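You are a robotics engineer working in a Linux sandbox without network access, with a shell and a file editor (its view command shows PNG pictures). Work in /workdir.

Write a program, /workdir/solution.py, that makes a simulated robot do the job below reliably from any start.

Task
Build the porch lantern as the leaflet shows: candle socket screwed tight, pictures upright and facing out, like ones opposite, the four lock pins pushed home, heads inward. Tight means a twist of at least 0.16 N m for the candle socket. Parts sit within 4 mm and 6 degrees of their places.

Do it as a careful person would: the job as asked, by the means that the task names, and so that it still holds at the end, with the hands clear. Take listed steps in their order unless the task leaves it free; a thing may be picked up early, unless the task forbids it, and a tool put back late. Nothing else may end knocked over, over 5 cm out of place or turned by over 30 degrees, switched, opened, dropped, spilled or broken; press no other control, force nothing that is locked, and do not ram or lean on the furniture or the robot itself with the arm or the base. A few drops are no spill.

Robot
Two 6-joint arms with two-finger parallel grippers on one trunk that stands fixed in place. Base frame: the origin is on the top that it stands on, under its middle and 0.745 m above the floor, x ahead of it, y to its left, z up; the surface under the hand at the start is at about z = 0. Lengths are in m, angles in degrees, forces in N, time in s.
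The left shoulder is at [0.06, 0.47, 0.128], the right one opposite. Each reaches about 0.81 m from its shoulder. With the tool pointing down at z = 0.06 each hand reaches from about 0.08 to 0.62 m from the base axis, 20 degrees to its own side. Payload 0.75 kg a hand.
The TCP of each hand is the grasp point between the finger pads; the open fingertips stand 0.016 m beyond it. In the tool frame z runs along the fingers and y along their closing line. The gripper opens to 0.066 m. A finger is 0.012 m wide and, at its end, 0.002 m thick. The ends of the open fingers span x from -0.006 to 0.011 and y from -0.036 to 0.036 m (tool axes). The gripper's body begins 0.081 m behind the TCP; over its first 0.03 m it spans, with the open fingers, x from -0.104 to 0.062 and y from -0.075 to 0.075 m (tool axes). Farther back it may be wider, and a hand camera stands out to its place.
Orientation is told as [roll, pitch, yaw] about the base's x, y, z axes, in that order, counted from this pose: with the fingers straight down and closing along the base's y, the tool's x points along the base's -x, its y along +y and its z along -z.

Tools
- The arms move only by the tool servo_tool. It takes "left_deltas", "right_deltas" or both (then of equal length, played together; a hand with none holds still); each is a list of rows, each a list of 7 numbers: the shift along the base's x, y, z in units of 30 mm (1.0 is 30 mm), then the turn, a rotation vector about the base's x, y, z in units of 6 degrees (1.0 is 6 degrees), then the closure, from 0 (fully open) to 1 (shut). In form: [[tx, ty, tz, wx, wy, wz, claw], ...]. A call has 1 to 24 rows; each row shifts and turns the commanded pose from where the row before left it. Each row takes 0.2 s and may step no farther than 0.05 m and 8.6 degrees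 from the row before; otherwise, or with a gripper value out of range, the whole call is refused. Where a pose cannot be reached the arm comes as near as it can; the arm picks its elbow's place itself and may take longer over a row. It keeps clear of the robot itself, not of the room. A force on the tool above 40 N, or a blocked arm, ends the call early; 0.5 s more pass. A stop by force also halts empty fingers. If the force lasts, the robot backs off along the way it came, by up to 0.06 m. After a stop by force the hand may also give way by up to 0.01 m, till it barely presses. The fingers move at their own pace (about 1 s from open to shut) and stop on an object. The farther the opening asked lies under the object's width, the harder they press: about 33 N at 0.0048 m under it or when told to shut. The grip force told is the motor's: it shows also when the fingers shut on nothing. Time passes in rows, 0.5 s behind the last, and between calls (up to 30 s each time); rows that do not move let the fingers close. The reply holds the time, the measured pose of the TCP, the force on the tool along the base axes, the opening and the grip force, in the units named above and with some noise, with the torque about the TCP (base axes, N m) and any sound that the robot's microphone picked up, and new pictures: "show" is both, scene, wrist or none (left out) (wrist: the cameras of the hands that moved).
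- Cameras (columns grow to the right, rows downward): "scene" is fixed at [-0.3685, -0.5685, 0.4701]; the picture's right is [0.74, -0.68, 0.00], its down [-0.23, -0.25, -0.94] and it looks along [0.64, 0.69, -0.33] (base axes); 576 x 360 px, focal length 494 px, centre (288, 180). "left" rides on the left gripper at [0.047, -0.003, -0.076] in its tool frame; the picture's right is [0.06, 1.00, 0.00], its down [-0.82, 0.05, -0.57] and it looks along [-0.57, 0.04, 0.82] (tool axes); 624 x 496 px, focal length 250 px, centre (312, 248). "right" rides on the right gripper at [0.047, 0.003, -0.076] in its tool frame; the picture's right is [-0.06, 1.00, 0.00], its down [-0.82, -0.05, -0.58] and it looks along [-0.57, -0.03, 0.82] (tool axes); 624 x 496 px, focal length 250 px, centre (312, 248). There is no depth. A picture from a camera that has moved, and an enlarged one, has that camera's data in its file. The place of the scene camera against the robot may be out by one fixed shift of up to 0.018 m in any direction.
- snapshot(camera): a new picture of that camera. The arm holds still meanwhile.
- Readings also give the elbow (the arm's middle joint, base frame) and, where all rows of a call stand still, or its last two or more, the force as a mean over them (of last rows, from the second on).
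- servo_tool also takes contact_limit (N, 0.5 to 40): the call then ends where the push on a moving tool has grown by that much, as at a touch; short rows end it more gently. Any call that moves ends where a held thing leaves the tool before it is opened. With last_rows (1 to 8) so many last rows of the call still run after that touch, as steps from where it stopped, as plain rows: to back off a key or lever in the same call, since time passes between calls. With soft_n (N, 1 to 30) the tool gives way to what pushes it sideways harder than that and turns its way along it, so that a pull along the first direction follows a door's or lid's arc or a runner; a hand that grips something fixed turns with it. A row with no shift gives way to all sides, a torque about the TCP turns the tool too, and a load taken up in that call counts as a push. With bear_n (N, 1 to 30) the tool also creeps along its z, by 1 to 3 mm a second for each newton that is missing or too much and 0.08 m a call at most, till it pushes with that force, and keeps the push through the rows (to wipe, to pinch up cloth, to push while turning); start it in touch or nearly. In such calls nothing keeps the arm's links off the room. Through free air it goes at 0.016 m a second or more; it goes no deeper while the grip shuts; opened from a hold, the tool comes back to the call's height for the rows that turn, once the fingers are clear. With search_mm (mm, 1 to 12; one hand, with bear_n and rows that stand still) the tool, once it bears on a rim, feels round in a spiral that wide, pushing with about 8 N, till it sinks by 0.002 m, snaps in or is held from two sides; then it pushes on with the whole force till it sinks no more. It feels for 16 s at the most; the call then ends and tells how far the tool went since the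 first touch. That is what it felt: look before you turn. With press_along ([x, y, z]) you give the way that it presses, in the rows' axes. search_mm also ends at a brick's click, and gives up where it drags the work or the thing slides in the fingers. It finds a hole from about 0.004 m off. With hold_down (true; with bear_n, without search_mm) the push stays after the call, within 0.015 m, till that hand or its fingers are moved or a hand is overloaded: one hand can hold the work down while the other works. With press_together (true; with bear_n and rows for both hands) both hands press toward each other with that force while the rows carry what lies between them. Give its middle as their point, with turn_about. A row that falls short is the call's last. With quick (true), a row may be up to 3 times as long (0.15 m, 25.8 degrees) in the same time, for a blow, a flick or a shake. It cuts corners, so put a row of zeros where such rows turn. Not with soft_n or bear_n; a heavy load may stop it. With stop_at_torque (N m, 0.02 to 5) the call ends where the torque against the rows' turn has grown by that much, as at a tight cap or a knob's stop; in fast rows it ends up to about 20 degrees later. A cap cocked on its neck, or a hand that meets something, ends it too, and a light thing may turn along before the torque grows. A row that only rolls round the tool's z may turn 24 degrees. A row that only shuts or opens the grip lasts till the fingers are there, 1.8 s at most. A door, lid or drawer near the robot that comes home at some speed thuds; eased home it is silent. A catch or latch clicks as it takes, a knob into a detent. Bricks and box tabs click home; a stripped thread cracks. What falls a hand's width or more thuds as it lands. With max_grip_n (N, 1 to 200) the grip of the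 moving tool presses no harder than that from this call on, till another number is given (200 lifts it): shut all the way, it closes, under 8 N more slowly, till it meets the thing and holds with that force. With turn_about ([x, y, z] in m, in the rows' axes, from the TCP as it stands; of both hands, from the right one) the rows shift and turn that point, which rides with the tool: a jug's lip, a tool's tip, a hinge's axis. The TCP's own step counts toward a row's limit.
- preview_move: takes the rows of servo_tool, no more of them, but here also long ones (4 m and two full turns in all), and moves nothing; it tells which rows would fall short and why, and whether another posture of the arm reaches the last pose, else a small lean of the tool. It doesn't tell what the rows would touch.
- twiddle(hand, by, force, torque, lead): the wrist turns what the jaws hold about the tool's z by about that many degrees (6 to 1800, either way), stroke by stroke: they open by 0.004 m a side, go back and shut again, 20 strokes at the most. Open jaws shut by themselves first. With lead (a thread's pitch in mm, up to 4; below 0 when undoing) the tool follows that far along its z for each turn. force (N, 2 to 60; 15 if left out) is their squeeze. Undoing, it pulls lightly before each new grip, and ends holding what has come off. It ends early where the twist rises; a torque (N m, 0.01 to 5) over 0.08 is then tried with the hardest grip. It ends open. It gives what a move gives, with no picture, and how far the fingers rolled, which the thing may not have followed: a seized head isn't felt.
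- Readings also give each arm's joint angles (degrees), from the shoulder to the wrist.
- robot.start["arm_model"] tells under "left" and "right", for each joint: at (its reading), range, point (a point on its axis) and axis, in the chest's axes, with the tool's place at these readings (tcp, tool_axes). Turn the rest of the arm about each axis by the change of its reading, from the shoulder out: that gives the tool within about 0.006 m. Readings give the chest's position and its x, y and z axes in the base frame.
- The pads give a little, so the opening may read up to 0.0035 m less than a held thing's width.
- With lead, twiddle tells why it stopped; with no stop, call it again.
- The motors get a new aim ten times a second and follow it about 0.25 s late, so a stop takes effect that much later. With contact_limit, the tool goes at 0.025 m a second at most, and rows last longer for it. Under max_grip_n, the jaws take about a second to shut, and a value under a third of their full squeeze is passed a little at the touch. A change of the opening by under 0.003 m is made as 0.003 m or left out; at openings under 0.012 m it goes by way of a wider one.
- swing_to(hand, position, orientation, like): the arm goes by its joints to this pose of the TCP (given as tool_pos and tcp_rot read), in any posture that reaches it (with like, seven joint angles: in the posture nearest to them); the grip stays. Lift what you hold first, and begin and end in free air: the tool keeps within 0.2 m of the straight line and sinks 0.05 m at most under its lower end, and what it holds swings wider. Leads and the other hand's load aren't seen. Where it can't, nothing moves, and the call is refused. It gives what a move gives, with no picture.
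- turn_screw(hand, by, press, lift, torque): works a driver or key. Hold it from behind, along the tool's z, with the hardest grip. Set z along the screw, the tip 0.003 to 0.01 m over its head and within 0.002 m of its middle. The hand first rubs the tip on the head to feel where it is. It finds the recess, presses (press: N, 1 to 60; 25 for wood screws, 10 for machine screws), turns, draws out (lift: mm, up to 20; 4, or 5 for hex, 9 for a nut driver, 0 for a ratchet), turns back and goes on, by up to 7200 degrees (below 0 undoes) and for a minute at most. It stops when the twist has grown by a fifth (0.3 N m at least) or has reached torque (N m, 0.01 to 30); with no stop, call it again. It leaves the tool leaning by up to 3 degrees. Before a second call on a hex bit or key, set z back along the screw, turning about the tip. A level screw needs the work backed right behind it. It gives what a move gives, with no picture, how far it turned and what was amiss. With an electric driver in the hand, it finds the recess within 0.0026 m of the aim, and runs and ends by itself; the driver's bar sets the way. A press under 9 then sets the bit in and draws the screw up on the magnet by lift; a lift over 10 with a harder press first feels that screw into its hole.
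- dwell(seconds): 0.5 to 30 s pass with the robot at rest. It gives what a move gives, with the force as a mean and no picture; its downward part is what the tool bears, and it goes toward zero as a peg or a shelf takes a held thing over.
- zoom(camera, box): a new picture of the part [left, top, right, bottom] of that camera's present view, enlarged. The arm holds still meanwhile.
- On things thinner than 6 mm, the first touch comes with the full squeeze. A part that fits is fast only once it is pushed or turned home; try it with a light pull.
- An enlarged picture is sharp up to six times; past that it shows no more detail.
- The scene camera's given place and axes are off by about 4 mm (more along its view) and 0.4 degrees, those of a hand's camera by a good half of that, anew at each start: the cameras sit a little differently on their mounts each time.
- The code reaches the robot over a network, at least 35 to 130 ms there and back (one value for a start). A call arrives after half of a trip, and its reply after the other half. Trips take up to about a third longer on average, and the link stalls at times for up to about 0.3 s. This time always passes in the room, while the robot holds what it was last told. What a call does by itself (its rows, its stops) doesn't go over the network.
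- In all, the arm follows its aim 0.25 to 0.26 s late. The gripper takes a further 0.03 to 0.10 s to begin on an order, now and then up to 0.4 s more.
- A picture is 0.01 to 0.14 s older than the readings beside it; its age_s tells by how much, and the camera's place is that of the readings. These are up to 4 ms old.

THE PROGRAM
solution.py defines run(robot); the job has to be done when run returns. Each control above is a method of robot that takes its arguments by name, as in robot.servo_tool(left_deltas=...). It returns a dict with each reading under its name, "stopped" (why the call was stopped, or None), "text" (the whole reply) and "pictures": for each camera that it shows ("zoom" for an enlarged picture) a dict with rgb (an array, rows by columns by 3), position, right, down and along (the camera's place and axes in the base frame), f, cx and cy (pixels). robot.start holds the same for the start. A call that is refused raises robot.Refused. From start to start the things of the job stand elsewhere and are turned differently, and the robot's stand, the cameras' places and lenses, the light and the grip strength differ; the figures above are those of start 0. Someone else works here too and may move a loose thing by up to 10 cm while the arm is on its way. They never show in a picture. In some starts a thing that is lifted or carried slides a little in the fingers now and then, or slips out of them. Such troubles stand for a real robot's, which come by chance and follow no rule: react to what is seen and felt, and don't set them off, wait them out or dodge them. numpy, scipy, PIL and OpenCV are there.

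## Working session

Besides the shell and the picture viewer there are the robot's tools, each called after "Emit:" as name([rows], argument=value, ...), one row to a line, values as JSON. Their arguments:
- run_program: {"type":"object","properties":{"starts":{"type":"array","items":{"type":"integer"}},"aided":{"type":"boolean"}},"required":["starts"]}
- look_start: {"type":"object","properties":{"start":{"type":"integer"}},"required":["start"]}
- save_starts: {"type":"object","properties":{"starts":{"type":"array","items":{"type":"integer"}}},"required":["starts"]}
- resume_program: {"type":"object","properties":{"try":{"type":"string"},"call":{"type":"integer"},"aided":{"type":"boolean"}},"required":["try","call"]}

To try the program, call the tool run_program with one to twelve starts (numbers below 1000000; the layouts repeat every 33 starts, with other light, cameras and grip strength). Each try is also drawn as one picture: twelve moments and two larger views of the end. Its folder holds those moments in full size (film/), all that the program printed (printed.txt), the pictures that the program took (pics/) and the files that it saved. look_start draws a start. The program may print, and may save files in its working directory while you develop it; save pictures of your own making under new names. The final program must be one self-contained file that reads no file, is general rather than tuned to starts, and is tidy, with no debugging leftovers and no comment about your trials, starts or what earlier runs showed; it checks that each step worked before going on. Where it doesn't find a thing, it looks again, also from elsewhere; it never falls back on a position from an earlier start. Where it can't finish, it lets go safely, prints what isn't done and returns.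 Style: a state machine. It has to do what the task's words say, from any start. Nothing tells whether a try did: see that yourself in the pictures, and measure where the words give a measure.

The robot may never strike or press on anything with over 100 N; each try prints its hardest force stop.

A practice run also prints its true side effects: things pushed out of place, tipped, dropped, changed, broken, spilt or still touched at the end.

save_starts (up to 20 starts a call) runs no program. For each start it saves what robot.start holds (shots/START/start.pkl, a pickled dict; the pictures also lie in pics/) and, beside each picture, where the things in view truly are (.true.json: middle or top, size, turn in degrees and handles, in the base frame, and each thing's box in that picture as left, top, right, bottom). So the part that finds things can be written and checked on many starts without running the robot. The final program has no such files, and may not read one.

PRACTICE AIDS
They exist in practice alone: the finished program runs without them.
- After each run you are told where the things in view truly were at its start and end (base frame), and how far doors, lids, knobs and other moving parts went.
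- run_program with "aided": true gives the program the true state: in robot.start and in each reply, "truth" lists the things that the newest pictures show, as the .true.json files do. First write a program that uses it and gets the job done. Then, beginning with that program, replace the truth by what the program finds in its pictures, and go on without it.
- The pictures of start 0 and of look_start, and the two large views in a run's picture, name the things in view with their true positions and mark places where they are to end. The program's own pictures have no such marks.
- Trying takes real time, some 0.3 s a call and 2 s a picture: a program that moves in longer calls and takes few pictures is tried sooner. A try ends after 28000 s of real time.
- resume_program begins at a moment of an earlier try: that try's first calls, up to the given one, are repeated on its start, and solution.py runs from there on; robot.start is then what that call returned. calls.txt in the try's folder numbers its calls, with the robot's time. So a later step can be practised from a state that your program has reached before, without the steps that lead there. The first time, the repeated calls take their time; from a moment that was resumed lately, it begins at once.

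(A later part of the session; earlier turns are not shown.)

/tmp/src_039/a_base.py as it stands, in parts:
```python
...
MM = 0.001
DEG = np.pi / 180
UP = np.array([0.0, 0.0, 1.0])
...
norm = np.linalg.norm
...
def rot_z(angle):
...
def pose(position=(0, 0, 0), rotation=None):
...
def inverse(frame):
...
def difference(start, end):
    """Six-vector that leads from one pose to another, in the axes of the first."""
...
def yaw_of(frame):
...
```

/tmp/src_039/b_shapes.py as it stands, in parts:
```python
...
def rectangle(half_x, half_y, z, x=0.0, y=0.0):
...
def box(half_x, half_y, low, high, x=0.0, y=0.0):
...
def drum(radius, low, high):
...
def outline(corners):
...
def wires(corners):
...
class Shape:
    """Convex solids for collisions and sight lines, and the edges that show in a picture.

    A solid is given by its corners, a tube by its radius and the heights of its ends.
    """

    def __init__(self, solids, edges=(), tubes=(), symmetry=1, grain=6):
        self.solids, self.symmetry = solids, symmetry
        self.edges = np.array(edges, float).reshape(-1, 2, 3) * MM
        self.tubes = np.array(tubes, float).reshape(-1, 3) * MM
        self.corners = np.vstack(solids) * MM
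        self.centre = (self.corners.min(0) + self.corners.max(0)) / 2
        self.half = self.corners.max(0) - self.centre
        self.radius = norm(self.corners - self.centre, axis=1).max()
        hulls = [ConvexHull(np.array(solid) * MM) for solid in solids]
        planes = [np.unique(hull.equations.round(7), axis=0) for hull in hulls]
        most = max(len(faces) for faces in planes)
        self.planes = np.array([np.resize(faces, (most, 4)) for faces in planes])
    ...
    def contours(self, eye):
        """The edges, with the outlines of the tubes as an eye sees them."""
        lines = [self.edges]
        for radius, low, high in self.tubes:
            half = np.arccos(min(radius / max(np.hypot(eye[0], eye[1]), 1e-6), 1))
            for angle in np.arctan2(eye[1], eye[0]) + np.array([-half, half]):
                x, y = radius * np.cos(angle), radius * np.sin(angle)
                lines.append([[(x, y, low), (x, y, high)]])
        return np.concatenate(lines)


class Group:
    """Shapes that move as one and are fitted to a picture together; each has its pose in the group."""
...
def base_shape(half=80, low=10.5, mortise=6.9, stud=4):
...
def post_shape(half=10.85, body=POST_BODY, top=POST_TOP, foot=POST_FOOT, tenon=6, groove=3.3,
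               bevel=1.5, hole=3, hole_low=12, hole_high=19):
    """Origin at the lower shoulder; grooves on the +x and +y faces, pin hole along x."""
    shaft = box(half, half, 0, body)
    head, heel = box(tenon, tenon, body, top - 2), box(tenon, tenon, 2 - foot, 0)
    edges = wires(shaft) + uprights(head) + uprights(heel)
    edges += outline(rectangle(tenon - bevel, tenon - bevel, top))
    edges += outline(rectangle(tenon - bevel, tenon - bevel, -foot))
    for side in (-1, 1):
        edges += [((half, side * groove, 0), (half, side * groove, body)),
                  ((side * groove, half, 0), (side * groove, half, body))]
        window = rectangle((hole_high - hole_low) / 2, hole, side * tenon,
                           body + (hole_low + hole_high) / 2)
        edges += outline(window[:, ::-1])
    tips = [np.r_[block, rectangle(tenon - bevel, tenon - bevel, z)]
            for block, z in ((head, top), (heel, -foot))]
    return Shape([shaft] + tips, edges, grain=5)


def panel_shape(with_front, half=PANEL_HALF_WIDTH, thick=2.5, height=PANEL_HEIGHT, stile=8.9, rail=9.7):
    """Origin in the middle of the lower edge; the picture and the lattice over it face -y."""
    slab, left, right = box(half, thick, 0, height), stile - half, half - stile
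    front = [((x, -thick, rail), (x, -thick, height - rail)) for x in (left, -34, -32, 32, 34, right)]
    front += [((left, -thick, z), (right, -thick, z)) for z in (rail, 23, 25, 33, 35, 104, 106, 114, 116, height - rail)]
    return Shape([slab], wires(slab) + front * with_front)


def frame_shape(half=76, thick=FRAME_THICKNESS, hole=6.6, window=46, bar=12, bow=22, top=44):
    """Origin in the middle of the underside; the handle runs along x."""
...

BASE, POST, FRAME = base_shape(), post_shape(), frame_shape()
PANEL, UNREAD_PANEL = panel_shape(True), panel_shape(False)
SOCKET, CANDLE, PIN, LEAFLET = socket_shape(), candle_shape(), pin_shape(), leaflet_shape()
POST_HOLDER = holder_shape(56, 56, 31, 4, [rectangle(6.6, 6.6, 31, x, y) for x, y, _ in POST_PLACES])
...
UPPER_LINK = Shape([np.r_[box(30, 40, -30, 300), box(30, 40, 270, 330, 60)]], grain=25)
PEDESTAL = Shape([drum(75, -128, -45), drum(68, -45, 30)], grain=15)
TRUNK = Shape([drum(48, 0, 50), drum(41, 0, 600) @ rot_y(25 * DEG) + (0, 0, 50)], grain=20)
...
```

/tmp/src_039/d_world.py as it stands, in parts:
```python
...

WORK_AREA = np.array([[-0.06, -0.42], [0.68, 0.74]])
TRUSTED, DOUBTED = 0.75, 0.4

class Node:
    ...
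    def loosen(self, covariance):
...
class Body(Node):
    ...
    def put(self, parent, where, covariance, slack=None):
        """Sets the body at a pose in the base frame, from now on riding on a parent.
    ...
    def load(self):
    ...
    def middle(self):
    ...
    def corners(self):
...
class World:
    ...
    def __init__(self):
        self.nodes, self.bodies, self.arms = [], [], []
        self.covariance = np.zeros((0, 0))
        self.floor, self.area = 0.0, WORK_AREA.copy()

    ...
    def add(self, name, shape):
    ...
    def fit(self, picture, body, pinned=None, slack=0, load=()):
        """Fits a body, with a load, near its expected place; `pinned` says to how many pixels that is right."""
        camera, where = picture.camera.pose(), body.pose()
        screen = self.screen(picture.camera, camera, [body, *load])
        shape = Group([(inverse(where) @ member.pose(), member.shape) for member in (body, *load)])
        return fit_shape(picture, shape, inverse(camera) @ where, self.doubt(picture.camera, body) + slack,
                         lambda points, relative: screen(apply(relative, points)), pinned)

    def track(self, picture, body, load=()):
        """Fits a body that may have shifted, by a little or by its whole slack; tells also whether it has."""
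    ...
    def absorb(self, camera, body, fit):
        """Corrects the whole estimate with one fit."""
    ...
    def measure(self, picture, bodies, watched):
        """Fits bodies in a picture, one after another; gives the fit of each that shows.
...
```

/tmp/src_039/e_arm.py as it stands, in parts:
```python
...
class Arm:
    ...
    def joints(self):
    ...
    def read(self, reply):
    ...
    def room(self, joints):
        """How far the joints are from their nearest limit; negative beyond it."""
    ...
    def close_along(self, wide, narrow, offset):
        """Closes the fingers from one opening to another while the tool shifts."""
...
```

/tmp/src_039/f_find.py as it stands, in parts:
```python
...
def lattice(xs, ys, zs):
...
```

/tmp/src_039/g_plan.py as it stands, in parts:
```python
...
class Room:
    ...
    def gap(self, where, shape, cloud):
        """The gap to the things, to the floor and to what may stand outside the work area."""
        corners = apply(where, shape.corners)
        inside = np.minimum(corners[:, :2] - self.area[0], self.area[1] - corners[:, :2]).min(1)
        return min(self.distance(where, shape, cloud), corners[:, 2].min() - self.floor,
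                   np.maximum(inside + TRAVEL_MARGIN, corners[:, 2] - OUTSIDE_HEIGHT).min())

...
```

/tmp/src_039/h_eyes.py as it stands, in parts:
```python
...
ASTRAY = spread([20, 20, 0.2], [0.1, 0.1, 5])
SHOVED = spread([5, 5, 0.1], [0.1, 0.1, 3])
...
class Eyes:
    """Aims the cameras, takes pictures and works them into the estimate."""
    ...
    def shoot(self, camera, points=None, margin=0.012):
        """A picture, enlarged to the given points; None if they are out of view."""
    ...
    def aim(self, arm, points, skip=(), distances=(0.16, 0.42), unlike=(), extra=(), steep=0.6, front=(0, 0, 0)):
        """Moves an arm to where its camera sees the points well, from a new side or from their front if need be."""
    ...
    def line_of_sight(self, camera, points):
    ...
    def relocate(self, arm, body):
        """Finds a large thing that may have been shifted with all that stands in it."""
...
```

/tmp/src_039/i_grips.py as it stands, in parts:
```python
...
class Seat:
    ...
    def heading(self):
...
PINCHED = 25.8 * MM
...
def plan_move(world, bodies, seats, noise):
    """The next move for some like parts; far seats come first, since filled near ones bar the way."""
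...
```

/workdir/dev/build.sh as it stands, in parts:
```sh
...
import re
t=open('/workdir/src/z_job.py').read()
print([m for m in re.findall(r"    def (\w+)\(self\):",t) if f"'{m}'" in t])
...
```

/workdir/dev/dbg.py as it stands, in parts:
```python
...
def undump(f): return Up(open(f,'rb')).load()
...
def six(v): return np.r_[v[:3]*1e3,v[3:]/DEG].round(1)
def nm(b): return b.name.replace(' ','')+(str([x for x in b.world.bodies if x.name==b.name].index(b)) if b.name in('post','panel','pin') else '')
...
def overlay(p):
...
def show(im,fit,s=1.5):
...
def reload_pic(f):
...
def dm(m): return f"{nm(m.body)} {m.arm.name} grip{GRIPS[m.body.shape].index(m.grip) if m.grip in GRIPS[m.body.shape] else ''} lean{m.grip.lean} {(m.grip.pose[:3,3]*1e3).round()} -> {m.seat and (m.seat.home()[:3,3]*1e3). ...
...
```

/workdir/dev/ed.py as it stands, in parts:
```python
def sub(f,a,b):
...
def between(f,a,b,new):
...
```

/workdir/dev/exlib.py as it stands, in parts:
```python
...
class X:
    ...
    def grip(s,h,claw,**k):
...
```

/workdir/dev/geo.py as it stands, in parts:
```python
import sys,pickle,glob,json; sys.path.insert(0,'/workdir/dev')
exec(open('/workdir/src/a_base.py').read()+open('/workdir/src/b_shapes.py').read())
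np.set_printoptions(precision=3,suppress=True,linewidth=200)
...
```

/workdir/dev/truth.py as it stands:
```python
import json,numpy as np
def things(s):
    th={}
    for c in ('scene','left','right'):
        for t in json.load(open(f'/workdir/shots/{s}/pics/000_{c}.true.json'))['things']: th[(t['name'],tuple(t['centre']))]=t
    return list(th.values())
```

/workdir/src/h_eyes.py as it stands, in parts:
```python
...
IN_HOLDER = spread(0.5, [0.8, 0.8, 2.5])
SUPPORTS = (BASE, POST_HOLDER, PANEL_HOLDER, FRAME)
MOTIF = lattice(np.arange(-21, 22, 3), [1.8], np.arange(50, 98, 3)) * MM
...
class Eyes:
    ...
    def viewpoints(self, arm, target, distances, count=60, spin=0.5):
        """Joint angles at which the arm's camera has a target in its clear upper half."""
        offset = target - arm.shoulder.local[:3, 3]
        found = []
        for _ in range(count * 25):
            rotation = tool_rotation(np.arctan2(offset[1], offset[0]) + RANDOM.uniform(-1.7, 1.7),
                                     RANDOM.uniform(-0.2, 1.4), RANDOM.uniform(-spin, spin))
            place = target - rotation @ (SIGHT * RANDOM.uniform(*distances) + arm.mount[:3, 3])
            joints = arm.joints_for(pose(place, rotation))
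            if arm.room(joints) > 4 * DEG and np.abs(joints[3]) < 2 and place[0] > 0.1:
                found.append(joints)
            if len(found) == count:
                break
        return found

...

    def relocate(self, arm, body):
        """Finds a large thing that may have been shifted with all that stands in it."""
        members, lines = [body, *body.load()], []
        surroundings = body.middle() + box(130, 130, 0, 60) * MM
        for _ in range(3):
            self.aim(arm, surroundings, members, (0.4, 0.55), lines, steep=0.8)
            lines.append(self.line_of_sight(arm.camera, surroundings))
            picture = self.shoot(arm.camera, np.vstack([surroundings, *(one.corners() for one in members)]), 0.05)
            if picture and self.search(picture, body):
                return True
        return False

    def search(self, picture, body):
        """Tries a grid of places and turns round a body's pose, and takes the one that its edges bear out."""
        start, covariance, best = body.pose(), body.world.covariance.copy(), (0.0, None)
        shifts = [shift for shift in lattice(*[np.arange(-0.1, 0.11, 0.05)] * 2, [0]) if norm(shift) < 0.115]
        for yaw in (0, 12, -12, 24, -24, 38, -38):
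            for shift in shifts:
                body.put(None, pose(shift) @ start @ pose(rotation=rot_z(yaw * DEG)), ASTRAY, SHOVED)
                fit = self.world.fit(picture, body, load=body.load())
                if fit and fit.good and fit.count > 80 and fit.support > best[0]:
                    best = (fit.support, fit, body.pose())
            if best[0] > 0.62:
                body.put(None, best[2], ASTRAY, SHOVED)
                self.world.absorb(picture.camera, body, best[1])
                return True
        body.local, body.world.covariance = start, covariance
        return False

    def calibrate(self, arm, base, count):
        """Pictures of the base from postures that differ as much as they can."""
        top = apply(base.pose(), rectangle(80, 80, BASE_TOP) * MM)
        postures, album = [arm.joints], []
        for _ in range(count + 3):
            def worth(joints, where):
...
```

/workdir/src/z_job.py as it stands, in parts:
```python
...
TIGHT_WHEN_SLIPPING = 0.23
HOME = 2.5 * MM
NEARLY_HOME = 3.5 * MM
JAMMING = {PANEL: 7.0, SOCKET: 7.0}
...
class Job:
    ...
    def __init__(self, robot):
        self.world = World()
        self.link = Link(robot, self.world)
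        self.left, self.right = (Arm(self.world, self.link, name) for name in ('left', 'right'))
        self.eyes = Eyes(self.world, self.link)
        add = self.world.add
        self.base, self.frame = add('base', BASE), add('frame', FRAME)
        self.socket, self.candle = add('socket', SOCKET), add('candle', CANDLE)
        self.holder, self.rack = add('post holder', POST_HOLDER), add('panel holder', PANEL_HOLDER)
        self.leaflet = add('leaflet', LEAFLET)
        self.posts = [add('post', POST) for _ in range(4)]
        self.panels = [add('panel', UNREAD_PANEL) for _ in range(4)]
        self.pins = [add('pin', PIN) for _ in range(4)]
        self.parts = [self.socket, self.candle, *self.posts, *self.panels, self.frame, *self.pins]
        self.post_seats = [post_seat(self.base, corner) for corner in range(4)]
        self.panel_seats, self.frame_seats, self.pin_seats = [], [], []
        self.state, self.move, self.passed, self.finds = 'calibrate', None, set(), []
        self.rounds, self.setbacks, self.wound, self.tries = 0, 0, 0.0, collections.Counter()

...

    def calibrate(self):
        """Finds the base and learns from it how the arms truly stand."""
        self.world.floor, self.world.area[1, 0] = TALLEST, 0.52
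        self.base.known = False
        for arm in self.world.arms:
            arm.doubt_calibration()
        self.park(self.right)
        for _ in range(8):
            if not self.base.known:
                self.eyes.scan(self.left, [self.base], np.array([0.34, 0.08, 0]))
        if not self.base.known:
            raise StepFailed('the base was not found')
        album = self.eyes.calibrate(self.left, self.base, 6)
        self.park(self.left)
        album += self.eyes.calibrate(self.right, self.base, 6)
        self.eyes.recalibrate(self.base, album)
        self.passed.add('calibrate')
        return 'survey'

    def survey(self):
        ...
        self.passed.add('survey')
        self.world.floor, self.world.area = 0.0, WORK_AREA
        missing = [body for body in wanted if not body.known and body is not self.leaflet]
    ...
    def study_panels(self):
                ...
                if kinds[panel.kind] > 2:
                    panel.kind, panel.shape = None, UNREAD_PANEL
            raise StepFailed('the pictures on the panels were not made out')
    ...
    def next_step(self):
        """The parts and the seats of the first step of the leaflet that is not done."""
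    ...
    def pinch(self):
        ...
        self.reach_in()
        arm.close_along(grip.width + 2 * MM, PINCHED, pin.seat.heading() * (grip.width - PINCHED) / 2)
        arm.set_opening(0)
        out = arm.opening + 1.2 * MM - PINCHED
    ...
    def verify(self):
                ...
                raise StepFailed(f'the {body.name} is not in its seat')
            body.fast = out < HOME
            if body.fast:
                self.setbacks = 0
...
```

```bash
cd /workdir; cat > /tmp/e1.py <<'EOF'
exec(open('dev/ed.py').read())
sub('a_base.py','''    A solid is given by its corners, a tube by its radius and the heights of its ends.
    """

    def __init__(self, solids, edges=(), tubes=(), symmetry=1, grain=6):
        self.solids, self.symmetry = solids, symmetry
        self.edges = np.array(edges, float).reshape(-1, 2, 3) * MM
''','''X''') if False else None
sub('b_shapes.py','''    A solid is given by its corners, a tube by its radius and the heights of its ends.
    """

    def __init__(self, solids, edges=(), tubes=(), symmetry=1, grain=6):
        self.solids, self.symmetry = solids, symmetry
        self.edges = np.array(edges, float).reshape(-1, 2, 3) * MM
''','''    A solid is given by its corners, a tube by its radius and the heights of its ends. The `front` edges
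    show only from well in front, that is from -y. The `plain` shape is the same one without its fine marks.
    """

    def __init__(self, solids, edges=(), tubes=(), symmetry=1, grain=6, front=(), plain=None):
        self.solids, self.symmetry, self.plain = solids, symmetry, plain or self
        self.edges, self.front = (np.array(lines, float).reshape(-1, 2, 3) * MM for lines in (edges, front))
''')
sub('b_shapes.py','''        lines = [self.edges]
        for radius''','''        lines = [self.edges, self.front] if -eye[1] > 0.2 * norm(eye - self.centre) else [self.edges]
        for radius''')
sub('b_shapes.py','''    for side in (-1, 1):
        edges += [((half, side * groove, 0), (half, side * groove, body)),
                  ((side * groove, half, 0), (side * groove, half, body))]
        window = rectangle((hole_high - hole_low) / 2, hole, side * tenon,
                           body + (hole_low + hole_high) / 2)
        edges += outline(window[:, ::-1])
    tips = [np.r_[block, rectangle(tenon - bevel, tenon - bevel, z)]
            for block, z in ((head, top), (heel, -foot))]
    return Shape([shaft] + tips, edges, grain=5)


def panel_shape(with_front, half=''','''    marks = []
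    for side in (-1, 1):
        marks += [((half, side * groove, 0), (half, side * groove, body)),
                  ((side * groove, half, 0), (side * groove, half, body))]
        window = rectangle((hole_high - hole_low) / 2, hole, side * tenon,
                           body + (hole_low + hole_high) / 2)
        marks += outline(window[:, ::-1])
    solids = [shaft] + [np.r_[block, rectangle(tenon - bevel, tenon - bevel, z)]
                        for block, z in ((head, top), (heel, -foot))]
    return Shape(solids, edges + marks, grain=5, plain=Shape(solids, edges))


def panel_shape(half=''')
sub('b_shapes.py','''    return Shape([slab], wires(slab) + front * with_front)''','''    return Shape([slab], wires(slab), front=front, plain=Shape([slab], wires(slab)))''')
sub('b_shapes.py','''BASE, POST, FRAME = base_shape(), post_shape(), frame_shape()
PANEL, UNREAD_PANEL = panel_shape(True), panel_shape(False)
''','''BASE, POST, PANEL, FRAME = base_shape(), post_shape(), panel_shape(), frame_shape()
''')
sub('b_shapes.py','''PEDESTAL = Shape([drum(75, -128, -45), drum(68, -45, 30)], grain=15)''','''PEDESTAL = Shape([drum(75, -128, -45), drum(68, -45, 30), box(75, 55, -128, -55, -125)], grain=15)''')
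sub('z_job.py',"add('panel', UNREAD_PANEL)","add('panel', PANEL.plain)")
sub('z_job.py',"None, UNREAD_PANEL","None, PANEL.plain")
sub('d_world.py','''        shape = Group([(inverse(where) @ member.pose(), member.shape) for member in (body, *load)])
''','''        shape = Group([(np.eye(4), body.shape)] + [(inverse(where) @ one.pose(), one.shape.plain) for one in load])
''')
sub('d_world.py','''WORK_AREA = np.array([[-0.06, -0.42], [0.68, 0.74]])
''','''WORK_AREA = np.array([[-0.1, -0.42], [0.68, 0.74]])
FREE_AREA = WORK_AREA - [[0.15, 0], [0, 0]]
''')
sub('d_world.py',"self.floor, self.area = 0.0, WORK_AREA.copy()","self.floor, self.area = 0.0, FREE_AREA.copy()")
sub('z_job.py',"self.world.floor, self.world.area = 0.0, WORK_AREA","self.world.floor, self.world.area = 0.0, FREE_AREA.copy()")
sub('g_plan.py',"may stand outside the work area","may stand outside the free area")
sub('h_eyes.py','''            if arm.room(joints) > 4 * DEG and np.abs(joints[3]) < 2 and place[0] > 0.1:
''','''            clear_of_robot = place[0] > 0.1 and norm(place - arm.nominal[:3, 3]) > 0.2
            if arm.room(joints) > 4 * DEG and np.abs(joints[3]) < 2 and clear_of_robot:
''')
between('h_eyes.py','    def relocate(self','    def calibrate(self','''    def relocate(self, arm, body):
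        """Finds a large thing that may have been shifted with all that stands in it."""
        members, lines = [body, *body.load()], []
        surroundings = body.middle() + box(130, 130, 0, 60) * MM
        for least in (CLEAR_MATCH, 0.54, 0.46):
            self.aim(arm, surroundings, members, (0.4, 0.55), lines, steep=0.8)
            lines.append(self.line_of_sight(arm.camera, surroundings))
            picture = self.shoot(arm.camera, np.vstack([surroundings, *(one.corners() for one in members)]), 0.05)
            if picture and self.search(picture, body, least):
                loose = [one for one in body.load() if not one.seat]
                for one in loose:
                    one.loosen(one.slack)
                self.world.measure(picture, loose, loose)
                return True
        return False

    def search(self, picture, body, least):
        """Tries a grid of places and turns round a body's pose, and takes the one that its edges bear out."""
        start, covariance, best = body.pose(), body.world.covariance.copy(), (0.0, None)
        shifts = [shift for shift in lattice(*[np.arange(-0.1, 0.11, 0.05)] * 2, [0]) if norm(shift) < 0.115]
        for yaw in (0, 12, -12, 24, -24, 38, -38):
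            for shift in shifts if best[0] < CLEAR_MATCH else ():
                body.put(None, pose(shift) @ start @ pose(rotation=rot_z(yaw * DEG)), ASTRAY, SHOVED)
                fit = self.world.fit(picture, body, load=body.load())
                if fit and fit.good and fit.count > 80 and fit.support > best[0]:
                    best = (fit.support, fit, body.pose())
        if best[0] < least:
            body.local, body.world.covariance = start, covariance
            return False
        body.put(None, best[2], ASTRAY, SHOVED)
        self.world.absorb(picture.camera, body, best[1])
        return True

''')
sub('h_eyes.py','''SUPPORTS = ''','''CLEAR_MATCH = 0.62
SUPPORTS = ''')
sub('z_job.py','''        arm.close_along(grip.width + 2 * MM, PINCHED, pin.seat.heading() * (grip.width - PINCHED) / 2)
''','''        offset = pin.seat.heading() * (grip.width - PINCHED) / 2 - 3 * MM * UP
        arm.close_along(grip.width + 2 * MM, PINCHED, offset)
''')
sub('z_job.py','''            body.fast = out < HOME
''','''            body.fast = out < (min(SNUG + self.setbacks * MM / 2, HOME) if body.shape is PIN else HOME)
''')
sub('z_job.py','''HOME = 2.5 * MM
NEARLY''','''SNUG = 1.5 * MM
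HOME = 2.5 * MM
NEARLY''')
EOF
python /tmp/e1.py; grep -n "UNREAD_PANEL\|WORK_AREA" -r src dev/*.py | head -30; cat dev/load.py; cat dev/dbg.py | head -150; cat dev/build.sh
```

```text
src/f_find.py:32:    return ((points[..., :2] > WORK_AREA[0]) & (points[..., :2] < WORK_AREA[1])).all(-1)
src/h_eyes.py:22:        self.cells = lattice(*(np.arange(low + 0.02, high, 0.035) for low, high in WORK_AREA.T), [0.02])
src/d_world.py:3:WORK_AREA = np.array([[-0.1, -0.42], [0.68, 0.74]])
src/d_world.py:4:FREE_AREA = WORK_AREA - [[0.15, 0], [0, 0]]
import sys,os
os.chdir('/workdir')
import glob
exec(''.join(open(f).read() for f in sorted(glob.glob('/workdir/src/*.py')))+open('/workdir/dev/dbg.py').read(),globals())


# ================= dev harness =================
import pickle,io,os,time,traceback,sys
cv2.setNumThreads(1)
np.set_printoptions(precision=2,suppress=True,linewidth=200)
G=globals();D=dict(n=0,pic=0,job=None,truth=None,t=0,t0=time.time())
class Pk(pickle.Pickler):
    def persistent_id(s,o):
        if isinstance(o,(Shape,Pattern)) or (isinstance(o,type) and G.get(o.__name__) is o):
            for k,v in G.items():
                if v is o: return k
            for k,v in enumerate(PATTERNS):
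                if v is o: return 'PATTERNS[%d]'%k
                if v.shape is o: return 'PATTERNS[%d].shape'%k
        if isinstance(o,Picture): return 'None'
        if isinstance(o,Grip):
            for sh,gs in GRIPS.items():
                if o in gs: return 'GRIPS[%s][%d]'%(s.persistent_id(sh),gs.index(o))
        if o is D.get('robot',D): return 'D.get("robot")'
class Up(pickle.Unpickler):
    def persistent_load(s,k): return eval(k,G)
def dump(o,f):
    with open(f,'wb') as h: Pk(h).dump(o)
def undump(f): return Up(open(f,'rb')).load()
def log(*a):
    if D.get('robot') is None: return print(f"[{D['n']} p{D['pic']}]",*a,flush=True)
    with open('log.txt','a') as h: print(f"[{D['n']} p{D['pic']} {D['t']:.0f}s]",*a,file=h)
def say(*a): log(*a);print(f"[{D['n']} {D['t']:.0f}s]",*a,flush=True)
def six(v): return np.r_[v[:3]*1e3,v[3:]/DEG].round(1)
def nm(b): return b.name.replace(' ','')+(str([x for x in b.world.bodies if x.name==b.name].index(b)) if b.name in('post','panel','pin') else '')
def wrap(cls,name):
    old=getattr(cls,name)
    def deco(f): setattr(cls,name,lambda *a,**k: f(old,*a,**k))
    return deco
def overlay(p):
    if not hasattr(p,'im'): p.im=cv2.resize((255*(p.rgb[:,:,::-1]/255.)**.75).astype(np.uint8),None,fx=1.5,fy=1.5,interpolation=cv2.INTER_CUBIC)
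    return p.im
def show(im,fit,s=1.5):
    for u,n,m in zip(fit.samples.pixels,fit.samples.normals,fit.matches):
        t=np.array([n[1],-n[0]])*1.5;a,b=((u-t+.5)*s-.5)*16,((u+t+.5)*s-.5)*16
        cv2.line(im,tuple(a.astype(int)),tuple(b.astype(int)),(0 if fit.good else 255,int(255*min(1,2*m)),int(255*min(1,2-2*m))),1,cv2.LINE_AA,4)
@wrap(Link,'call')
def _(old,s,name,**k):
    D['n']+=1;r=old(s,name,**k);D['t']=r.get('time',D['t']);D['reply']=r
    if r.get('truth'): D['truth']=r['truth']
    if r['stopped']: log('STOPPED',name,r['stopped'])
    snd=[l for l in r['text'].split('\n') if l.strip() and not l.startswith(('left_','right_','time','chest','stopped','left joints allow','right joints allow')) and 'stops so far' not in l and name not in('zoom','snapshot')]
    if snd: log(snd)
    return r
@wrap(Eyes,'shoot')
def _(old,s,*a,**k):
    p=old(s,*a,**k)
    if p is not None:
        D['pic']+=1;p.id=D['pic'];ok,enc=cv2.imencode('.png',p.rgb)
        dump((s.world,p.camera,dict(f=p.focal,cx=p.centre[0]+.5,cy=p.centre[1]+.5),enc),f'w{p.id:03d}.pkl');cv2.imwrite(f'o{p.id:03d}.jpg',overlay(p))
    return p
@wrap(World,'fit')
def _(old,s,p,b,*a,**k):
    e=inverse(p.camera.pose())@b.pose();f=old(s,p,b,*a,**k)
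    if f:
        D.setdefault('fits',[]).append(f"{'G' if k.get('load') else ''}{nm(b)} {f.count} {f.support:.2f} s{f.surprise:.1f}{'' if f.good else ' BAD'} {norm((f.relative-e)[:3]@np.r_[f.samples.points.mean(0),1])*1e3:.1f}")
        if not D.get('inm'): log(p.camera.name,'fit',D['fits'].pop())
        if not k.get('load'): show(overlay(p),f)
        if hasattr(p,'id'): cv2.imwrite(f'o{p.id:03d}.jpg',overlay(p))
    return f
@wrap(World,'measure')
def _(old,s,p,*a,**k):
    D['inm']=1;D['fits']=[];r=old(s,p,*a,**k);D['inm']=0;log(f'o{getattr(p,"id",0):03d}',p.camera.name,'z%.1f'%(p.focal/p.camera.lens.focal),'|'.join(D['fits']));return r
@wrap(World,'track')
def _(old,s,p,b,*a):
    n=len(D.setdefault('fits',[]));r=old(s,p,b,*a)
    if r[1]: D['fits'][-1]+=' JUMP'
    else: del D['fits'][n+1:]
    return r
def reload_pic(f):
    w,cam,d,enc=undump(f);d['rgb']=cv2.imdecode(enc,1);return w,Picture(d,cam)
def report(job):
    for a in job.world.arms: log(a.name,'off',a.linkage.offsets/DEG,'sh',six(difference(a.nominal,a.shoulder.local)),'cam',six(difference(a.mount,a.camera.local)))
    log('; '.join(f"{nm(b)} {(b.middle()*1e3).round().astype(int)} {yaw_of(b.pose())/DEG:.0f}" if b.known else nm(b)+' ???' for b in job.world.bodies))
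@wrap(Arm,'follow')
def _(old,s,path,*a,**k):
    s.lastlead=np.sign(path[-1]-([s.joints]+[p for p in path if p is not path[-1]])[-1])*k.get('free',True);r=old(s,path,*a,**k);s.lastlead=np.zeros(6);g=s.pose_at(path[-1]);rp=D['reply']
    log(' mv',s.name[0],len(path),'' if k.get('free',True) else 'C','at',(s.pose()[:3,3]*1e3).round(1),'miss',((s.pose()-g)[:3,3]*1e3).round(1),(turn_vector(s.pose()@inverse(g))/DEG).round(1),'F',rp[s.name+'_wrist_force'],'Mz',rp[s.name+'_ft_torque'][2],'w',round(s.opening*1e3,1),'eq',((s.joints-path[-1])/DEG).round(1).tolist(),'sag',(s.sag/DEG).round(1).tolist());return r
@wrap(Arm,'advance')
def _(old,s,goal,points,way,*a,**k):
    D['adv']=(s,apply(inverse(goal),points),points,way,[]);r=old(s,goal,points,way,*a,**k);o=D.pop('adv')[4]
    log(' adv',s.name[0],'left %.1f'%(r*1e3),'(lat|left|F)',' '.join(o),'rot',(turn_vector(s.pose()@inverse(goal))/DEG).round(1),'w',round(s.opening*1e3,1));return r
@wrap(Arm,'send')
def _(old,s,rows,**k):
    q0=s.joints;r=old(s,rows,**k)
    if 'adv' in D:
        _,ri,pt,way,o=D['adv'];e=pt-apply(s.pose(),ri);l=e@way;o.append('%.1f|%.1f|%.0f'%(norm(e-np.outer(l,way),axis=1).max()*1e3,l.mean()*1e3,-np.array(D['reply'][s.name+'_wrist_force'])@way))
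    elif not r:
        with open('moves.txt','a') as h: print(s.side,int(bool(s.held)),len(rows),*np.r_[q0,s.joints,solve_joints(s.command),getattr(s,'lastlead',np.zeros(6))].round(5),file=h)
    return r
@wrap(Arm,'set_opening')
def _(old,s,o,**k):
    a=s.pose();r=old(s,o,**k);log(' grip',s.name[0],round(o*1e3,1),'->',round(s.opening*1e3,1),D['reply'][s.name+'_gripper_force'],'shift',((s.pose()-a)[:3,3]*1e3).round(1));return r
def dm(m): return f"{nm(m.body)} {m.arm.name} grip{GRIPS[m.body.shape].index(m.grip) if m.grip in GRIPS[m.body.shape] else ''} lean{m.grip.lean} {(m.grip.pose[:3,3]*1e3).round()} -> {m.seat and (m.seat.home()[:3,3]*1e3).round()} short{m.short*1e3:.0f}"+(' THEN '+dm(m.then) if m.then else '')
@wrap(Planner,'best')
def _(old,s,*a,**k):
    t=time.process_time();r=old(s,*a,**k)
    if not D.get('quiet'): log('PLAN %.1f'%r[0],r[1] and dm(r[1]),'%.0fs'%(time.process_time()-t))
    return r
@wrap(Seat,'doubt')
def _(old,s,b):
    r=old(s,b);log(' doubt %.2f'%(norm(r)*1e3),'miss',((apply(b.pose(),s.keys)-s.targets())*1e3).round(1).tolist() if s.mates else '','inhand',six(difference(inverse(D['job'].move.grip.pose),b.local)));return r
DEFAULTS=dict(move=None,failures=0,setbacks=0,strokes=0)
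@wrap(Arm,'twist')
def _(old,s):
    r=old(s);log(' twist %.3f j6 %.1f'%(r,s.joints[5]/DEG));return r
def upgrade(job):
    job.setbacks=0
    if 'PATCH' in G: PATCH(job)
@wrap(Job,'verify')
def _(old,s):
    b=s.move.body
    try: return old(s)
    finally:
        if b.seat: log('SEATED',nm(b),six(difference(b.seat.home(),b.pose())),'dd %.2f'%(b.seat.depth_doubt(b)*1e3),'fast',b.fast,'base',(s.base.pose()[:2,3]*1e3).round(1),'%.1f'%(yaw_of(s.base.pose())/DEG))
@wrap(Job,'feed')
def _(old,s,*a,**k):
    r=old(s,*a,**k)
    if s.move.seat.mates and s.state=='insert' and k.get('guided'): s.move.seat.doubt(s.move.body)
    return r
@wrap(Job,'survey')
def _(old,s):
    try: return old(s)
    finally: report(s)
def run(robot):
    D['robot']=robot
    if RESUME:
        job,D['n'],D['pic']=undump(RESUME);job.link.robot=robot;upgrade(job)
    else: job=Job(robot)
    D['job']=job
    for name in STATES:
        @wrap(Job,name)
        def _(old,s,*a,name=name):
            if not a:
                dump((s,D['n'],D['pic']),f"s{D['n']:04d}_{name}.pkl");log('==',name,f"real {time.time()-D['t0']:.0f} cpu {time.process_time():.0f}")
                if name=='approach': log('MOVE',dm(s.move))
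                if STOP(s,name): raise KeyboardInterrupt
            try: return old(s,*a)
            except StepFailed as e: log('FAILED',name,e);raise
            except ValueError: log('FAILED',traceback.format_exc());raise
    try: job.run()
    except KeyboardInterrupt: pass
    except Exception: log(traceback.format_exc());say(' '.join(l.strip() for l in traceback.format_exc().split('\n') if '^' not in l and '~' not in l)[-400:])
    report(job);dump((job,D['n'],D['pic']),'end.pkl');say(f"END {job.state} real {time.time()-D['t0']:.0f} cpu {time.process_time():.0f}")
#!/bin/bash
# usage: build.sh [resume pkl|-] [stop expr over s,name] ; dev build with harness
cd /workdir; R=${1:--}; [ "$R" = "-" ] && R=None || R="'/workdir/$R'"
S=$(python - <<'PY'
import re
t=open('/workdir/src/z_job.py').read()
print([m for m in re.findall(r"    def (\w+)\(self\):",t) if f"'{m}'" in t])
PY
)
{ cat src/*.py dev/dbg.py; echo "RESUME=$R"; echo "STOP=lambda s,name: ${2:-False}"; echo "STATES=$S"; [ -f dev/extra.py ] && cat dev/extra.py; } > solution.py
python -c "exec(open('/workdir/solution.py').read());print(STATES)"
```

```bash
cd /workdir; grep -n "FAILED" runs/039_start347/log.txt runs/039_start358/log.txt runs/039_start356/log.txt | cut -c1-200; ls runs/039_start347 | grep -c . ; ls runs/039_start347/s*seek* runs/039_start358/s*seek*; ls -t runs/039_start347/w*.pkl | head -30
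```

```text
runs/039_start347/log.txt:1270:[1101 p199 1835s] FAILED seek the panel holder was not found again
runs/039_start347/log.txt:1719:[1116 p202 1932s] FAILED seek the panel holder was not found again
runs/039_start347/log.txt:2168:[1131 p205 2030s] FAILED seek the panel holder was not found again
runs/039_start347/log.txt:2617:[1146 p208 2132s] FAILED seek the panel holder was not found again
runs/039_start347/log.txt:3066:[1162 p211 2243s] FAILED seek the panel holder was not found again
runs/039_start347/log.txt:3515:[1176 p214 2343s] FAILED seek the panel holder was not found again
runs/039_start347/log.txt:3964:[1191 p217 2440s] FAILED seek the panel holder was not found again
runs/039_start347/log.txt:4413:[1207 p220 2540s] FAILED seek the panel holder was not found again
runs/039_start358/log.txt:65:[91 p36 183s] FAILED study_finds what seemed to be the pin is none
runs/039_start358/log.txt:90:[114 p44 228s] FAILED study_finds what seemed to be the pin is none
runs/039_start358/log.txt:565:[149 p53 367s] FAILED seek the post holder was not found again
runs/039_start358/log.txt:1014:[166 p56 494s] FAILED seek the post holder was not found again
runs/039_start358/log.txt:1463:[183 p59 621s] FAILED seek the post holder was not found again
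runs/039_start358/log.txt:1912:[200 p62 748s] FAILED seek the post holder was not found again
runs/039_start358/log.txt:2361:[217 p65 877s] FAILED seek the post holder was not found again
runs/039_start358/log.txt:2810:[233 p68 995s] FAILED seek the post holder was not found again
runs/039_start356/log.txt:94:[125 p49 272s] FAILED study_finds the left arm was stopped on its way: out of reach
runs/039_start356/log.txt:100:[130 p49 280s] FAILED study_finds the left arm was stopped on its way: out of reach
runs/039_start356/log.txt:1061:[1417 p239 2217s] FAILED grasp the fingers did not close on the pin
runs/039_start356/log.txt:1145:[1530 p258 2390s] FAILED approach the pin is not where it was
runs/039_start356/log.txt:1237:[1632 p276 2551s] FAILED choose no grip brings the pin to its place
runs/039_start356/log.txt:1257:[1642 p279 2575s] FAILED choose no grip brings the pin to its place
runs/039_start356/log.txt:1276:[1651 p282 2594s] FAILED choose no grip brings the pin to its place
runs/039_start356/log.txt:1295:[1660 p285 2612s] FAILED choose no grip brings the pin to its place
runs/039_start356/log.txt:1314:[1669 p288 2631s] FAILED choose no grip brings the pin to its place
runs/039_start356/log.txt:1333:[1678 p291 2650s] FAILED choose no grip brings the pin to its place
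runs/039_start356/log.txt:1352:[1688 p294 2673s] FAILED choose no grip brings the pin to its place
runs/039_start356/log.txt:1371:[1697 p297 2692s] FAILED choose no grip brings the pin to its place
595
runs/039_start347/s1085_seek.pkl
runs/039_start347/s1103_seek.pkl
runs/039_start347/s1118_seek.pkl
runs/039_start347/s1133_seek.pkl
runs/039_start347/s1148_seek.pkl
runs/039_start347/s1164_seek.pkl
runs/039_start347/s1178_seek.pkl
runs/039_start347/s1193_seek.pkl
runs/039_start358/s0135_seek.pkl
runs/039_start358/s0151_seek.pkl
runs/039_start358/s0168_seek.pkl
runs/039_start358/s0185_seek.pkl
runs/039_start358/s0202_seek.pkl
runs/039_start358/s0219_seek.pkl
runs/039_start347/w220.pkl
runs/039_start347/w219.pkl
runs/039_start347/w218.pkl
runs/039_start347/w217.pkl
runs/039_start347/w216.pkl
runs/039_start347/w215.pkl
runs/039_start347/w214.pkl
runs/039_start347/w213.pkl
runs/039_start347/w212.pkl
runs/039_start347/w211.pkl
runs/039_start347/w210.pkl
runs/039_start347/w209.pkl
runs/039_start347/w208.pkl
runs/039_start347/w207.pkl
runs/039_start347/w206.pkl
runs/039_start347/w205.pkl
runs/039_start347/w204.pkl
runs/039_start347/w203.pkl
runs/039_start347/w202.pkl
runs/039_start347/w201.pkl
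runs/039_start347/w200.pkl
runs/039_start347/w199.pkl
runs/039_start347/w198.pkl
runs/039_start347/w197.pkl
runs/039_start347/w196.pkl
runs/039_start347/w195.pkl
runs/039_start347/w194.pkl
runs/039_start347/w193.pkl
runs/039_start347/w192.pkl
runs/039_start347/w191.pkl
```

```bash
cd /workdir; sed -i 's/^G=globals();D=/UNREAD_PANEL=PANEL.plain\nG=globals();D=/' dev/dbg.py; cat > /tmp/t1.py <<'EOF'
exec(open('/workdir/dev/load.py').read())
import builtins
log=lambda *a:None
for run,name,ids in (('347','panel holder',range(186,200)),('358','post holder',range(30,54))):
    for i in ids:
        w,p=reload_pic(f'runs/039_start{run}/w{i:03d}.pkl')
        b=[x for x in w.bodies if x.name==name][0]
        if not b.known: continue
        D['inm']=1
        f,sh=w.track(p,b,b.load())
        print(run,i,p.camera.name,'agr %.2f'%b.agreement,f and (f.count,round(f.support,2),sh))
EOF
OMP_NUM_THREADS=1 python /tmp/t1.py; grep -n "Gpanelholder" runs/039_start347/log.txt | grep -o "o1[89][0-9]\|Gpanelholder [0-9]* [0-9.]*" | tr '\n' ' ' | cut -c1-900; echo;  grep -n "Gpostholder" runs/039_start358/log.txt | grep " o0" | grep -o "o0[345][0-9]\|Gpostholder [0-9]* [0-9.]*" | tr '\n' ' ' | cut -c1-900
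```

```text
347 186 left agr 0.56 None
347 187 left agr 0.56 None
347 188 right agr 0.56 None
347 189 right agr 0.56 None
347 190 left agr 0.56 None
347 191 left agr 0.56 None
347 192 left agr 0.56 None
347 193 right agr 0.56 None
347 194 right agr 0.56 None
347 195 scene agr 0.56 None
347 196 right agr 0.39 (86, np.float64(0.22), False)
347 197 right agr 0.21 (443, np.float64(0.11), False)
347 198 right agr 0.23 (424, np.float64(0.13), False)
347 199 right agr 0.21 (432, np.float64(0.11), False)
358 30 right agr 0.65 (41, np.float64(0.47), False)
358 31 right agr 0.75 None
358 32 right agr 0.75 None
358 33 right agr 0.75 None
358 34 right agr 0.75 None
358 35 right agr 0.75 None
358 36 right agr 0.75 None
358 37 right agr 0.67 (186, np.float64(0.63), False)
358 38 right agr 0.63 (116, np.float64(0.67), True)
358 39 right agr 0.58 None
358 40 right agr 0.62 (81, np.float64(0.65), False)
358 41 right agr 0.68 (302, np.float64(0.69), True)
358 42 left agr 0.65 None
358 43 left agr 0.65 None
358 44 left agr 0.65 None
358 45 left agr 0.65 (35, np.float64(0.66), False)
358 46 left agr 0.55 None
358 47 left agr 0.55 None
358 48 left agr 0.55 None
358 49 left agr 0.55 None
358 50 left agr 0.53 (314, np.float64(0.52), False)
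358 51 left agr 0.64 (609, np.float64(0.62), True)
358 52 left agr 0.61 (540, np.float64(0.58), False)
358 53 left agr 0.63 (453, np.float64(0.61), False)
Gpanelholder 72 0.72 Gpanelholder 121 0.45 Gpanelholder 83 0.48 Gpanelholder 69 0.69 Gpanelholder 144 0.66 Gpanelholder 115 0.68 Gpanelholder 79 0.75 Gpanelholder 117 0.64 Gpanelholder 179 0.69 Gpanelholder 82 0.82 Gpanelholder 14 0.72 Gpanelholder 50 0.69 Gpanelholder 86 0.69 Gpanelholder 639 0.70 Gpanelholder 1017 0.74 Gpanelholder 1044 0.66 Gpanelholder 784 0.65 Gpanelholder 1013 0.62 Gpanelholder 889 0.69 Gpanelholder 903 0.69 Gpanelholder 805 0.69 Gpanelholder 190 0.69 Gpanelholder 232 0.65 Gpanelholder 87 0.73 Gpanelholder 23 0.92 Gpanelholder 499 0.63 Gpanelholder 415 0.62 Gpanelholder 207 0.63 Gpanelholder 184 0.32 Gpanelholder 180 0.63 Gpanelholder 180 0.64 Gpanelholder 71 0.30 Gpanelholder 98 0.66 Gpanelholder 129 0.80 Gpanelholder 385 0.24 Gpanelholder 50 0.29 Gpanelholder 64 0.73 Gpanelholder 65 0.82 Gpanelholder 45 0.83 Gpanelholder 397 0.55 Gpanelholder 277 0.54 Gpanelholde

o037 Gpostholder 278 0.53 o040 Gpostholder 121 0.64 Gpostholder 122 0.69 Gpostholder 122 0.68 o045 Gpostholder 55 0.42 o050 Gpostholder 657 0.37 
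```

```bash
cd /workdir; cat > /tmp/t1.py <<'EOF'
exec(open('/workdir/dev/load.py').read())
log=lambda *a:None
for run,name,ids in (('347','panel holder',range(197,200)),):
    for i in ids:
        w,p=reload_pic(f'runs/039_start{run}/w{i:03d}.pkl')
        b=[x for x in w.bodies if x.name==name][0]
        D['inm']=1;D['fits']=[]
        before=b.pose()
        e=Eyes.__new__(Eyes);e.world=w
        t=time.time();ok=e.search(p,b,0.46)
        print(run,i,ok,six(difference(before,b.pose())),max(float(x.split()[2]) for x in D['fits']),len(D['fits']),time.time()-t,[(nm(x),six(difference(x.laid,x.local))) for x in b.load()])
        loose=b.load()
        for one in loose: one.loosen(one.slack)
        w.measure(p,loose,loose);print(D['fits'])
        print([(nm(x),six(difference(x.laid,x.local))) for x in b.load()])
        f,sh=w.track(p,b,b.load());print(f.count,f.support,sh,six(difference(before,b.pose())))
        del p.im;show(overlay(p),f);cv2.imwrite(f'/tmp/v{i}.jpg',overlay(p))
EOF
OMP_NUM_THREADS=1 python /tmp/t1.py; python dev/mont.py 3 620 /tmp/v197.jpg /tmp/v198.jpg /tmp/v199.jpg
```

```text
347 197 True [ 7.6  9.  -1.1  0.1  0.1 -6.6] 0.59 147 17.03347635269165 [('panel2', array([ 0.2,  0.1,  0. ,  0.2,  0. , -0. ]))]
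['panel2 380 0.64 s1.8 3.2']
[('panel2', array([ 0.3,  0.3,  0.1,  2.5, -0.1,  0.1]))]
435 0.7755105612573466 False [ 7.4  9.  -1.   0.1  0.1 -6.6]
347 198 True [ 6.9  9.1 -1.   0.1  0.1 -6.6] 0.57 147 17.3712260723114 [('panel2', array([ 0.2,  0.1,  0. ,  0.2,  0. , -0. ]))]
['panel2 101 0.92 s1.7 3.8']
[('panel2', array([0.1, 0.3, 0.1, 2.6, 0. , 0.3]))]
418 0.7250264595716628 False [ 6.9  9.1 -1.   0.1  0.  -6.5]
347 199 True [ 5.6 10.1 -0.1  0.  -0.  -6.2] 0.55 147 18.602227926254272 [('panel2', array([ 0.2,  0.1,  0. ,  0.2,  0. , -0. ]))]
['panel2 398 0.64 s1.6 3.4']
[('panel2', array([-0.1,  0.1,  0. ,  2.4,  0.2,  0. ]))]
392 0.6357717159462758 False [ 5.7 10.  -0.1  0.  -0.  -6.2]
```

View /workdir/dev/a.png

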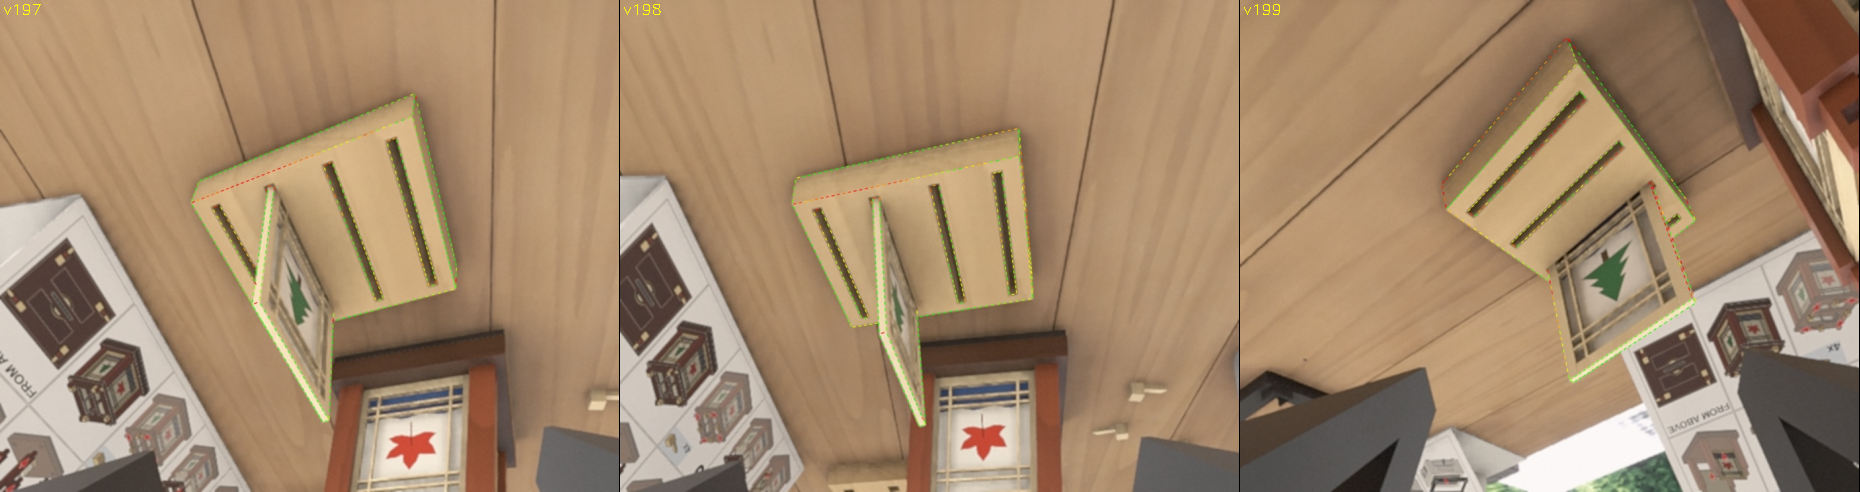

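```bash
cd /workdir; cat > /tmp/t2.py <<'EOF'
exec(open('/workdir/dev/load.py').read())
job,n,pic=undump('runs/039_start356/s1632_recover.pkl')
job.world.area=FREE_AREA.copy()
bodies,seats=job.next_step()
print([(nm(b),(b.middle()*1e3).round(),yaw_of(b.pose())/DEG) for b in bodies])
t=time.time();m=plan_move(job.world,bodies,seats,0);print(m and dm(m),time.time()-t)
EOF
(OMP_NUM_THREADS=1 python /tmp/t2.py; OMP_NUM_THREADS=1 python dev/sim.py "[3]" 2>&1 | tail -3 ) & OMP_NUM_THREADS=1 python dev/sim.py "[17]" 2>&1 | tail -3; wait
```

```text
[('pin3', array([-53., 118.,   8.]), np.float64(-39.16451616195892))]
[0 p0] PLAN 2.1 pin3 left grip26 lean0 [-10.   0.  20.] -> [303. 150. 186.] short12 3s
pin3 left grip26 lean0 [-10.   0.  20.] -> [303. 150. 186.] short12 3.54103684425354
3 OK ?pin3 pin1:l0T base:l8T socket:l0 candle:l8 post1:l16 post0:l16 post2:l0 post3:l0 panel0:r56s56 panel2:r0> panel2:l75 panel1:r45> panel1:l32 panel3:r0> panel3:l60 frame:l0 pin1:l16s17 pin1:l16P pin0:l8s12 pin0:l24 pin3:l0s12 pin3:l0P pin2:l-16s12 pin2:l0P | 1097 calls 139s 120MB
17 OK socket:r0 candle:r16 post0:l16 post2:l8 post1:l0 post3:l0 panel0:r40s24 HIT-2@insert HIT-4@press panel2:r56s48 panel1:l40s32 panel3:r48s40 frame:l0 pin0:l16s12 pin0:l32P pin1:l16s17 pin1:r8P pin3:l0s12 pin3:l0P pin2:l0s17 pin2:l0P | 1014 calls 166s 121MB
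```

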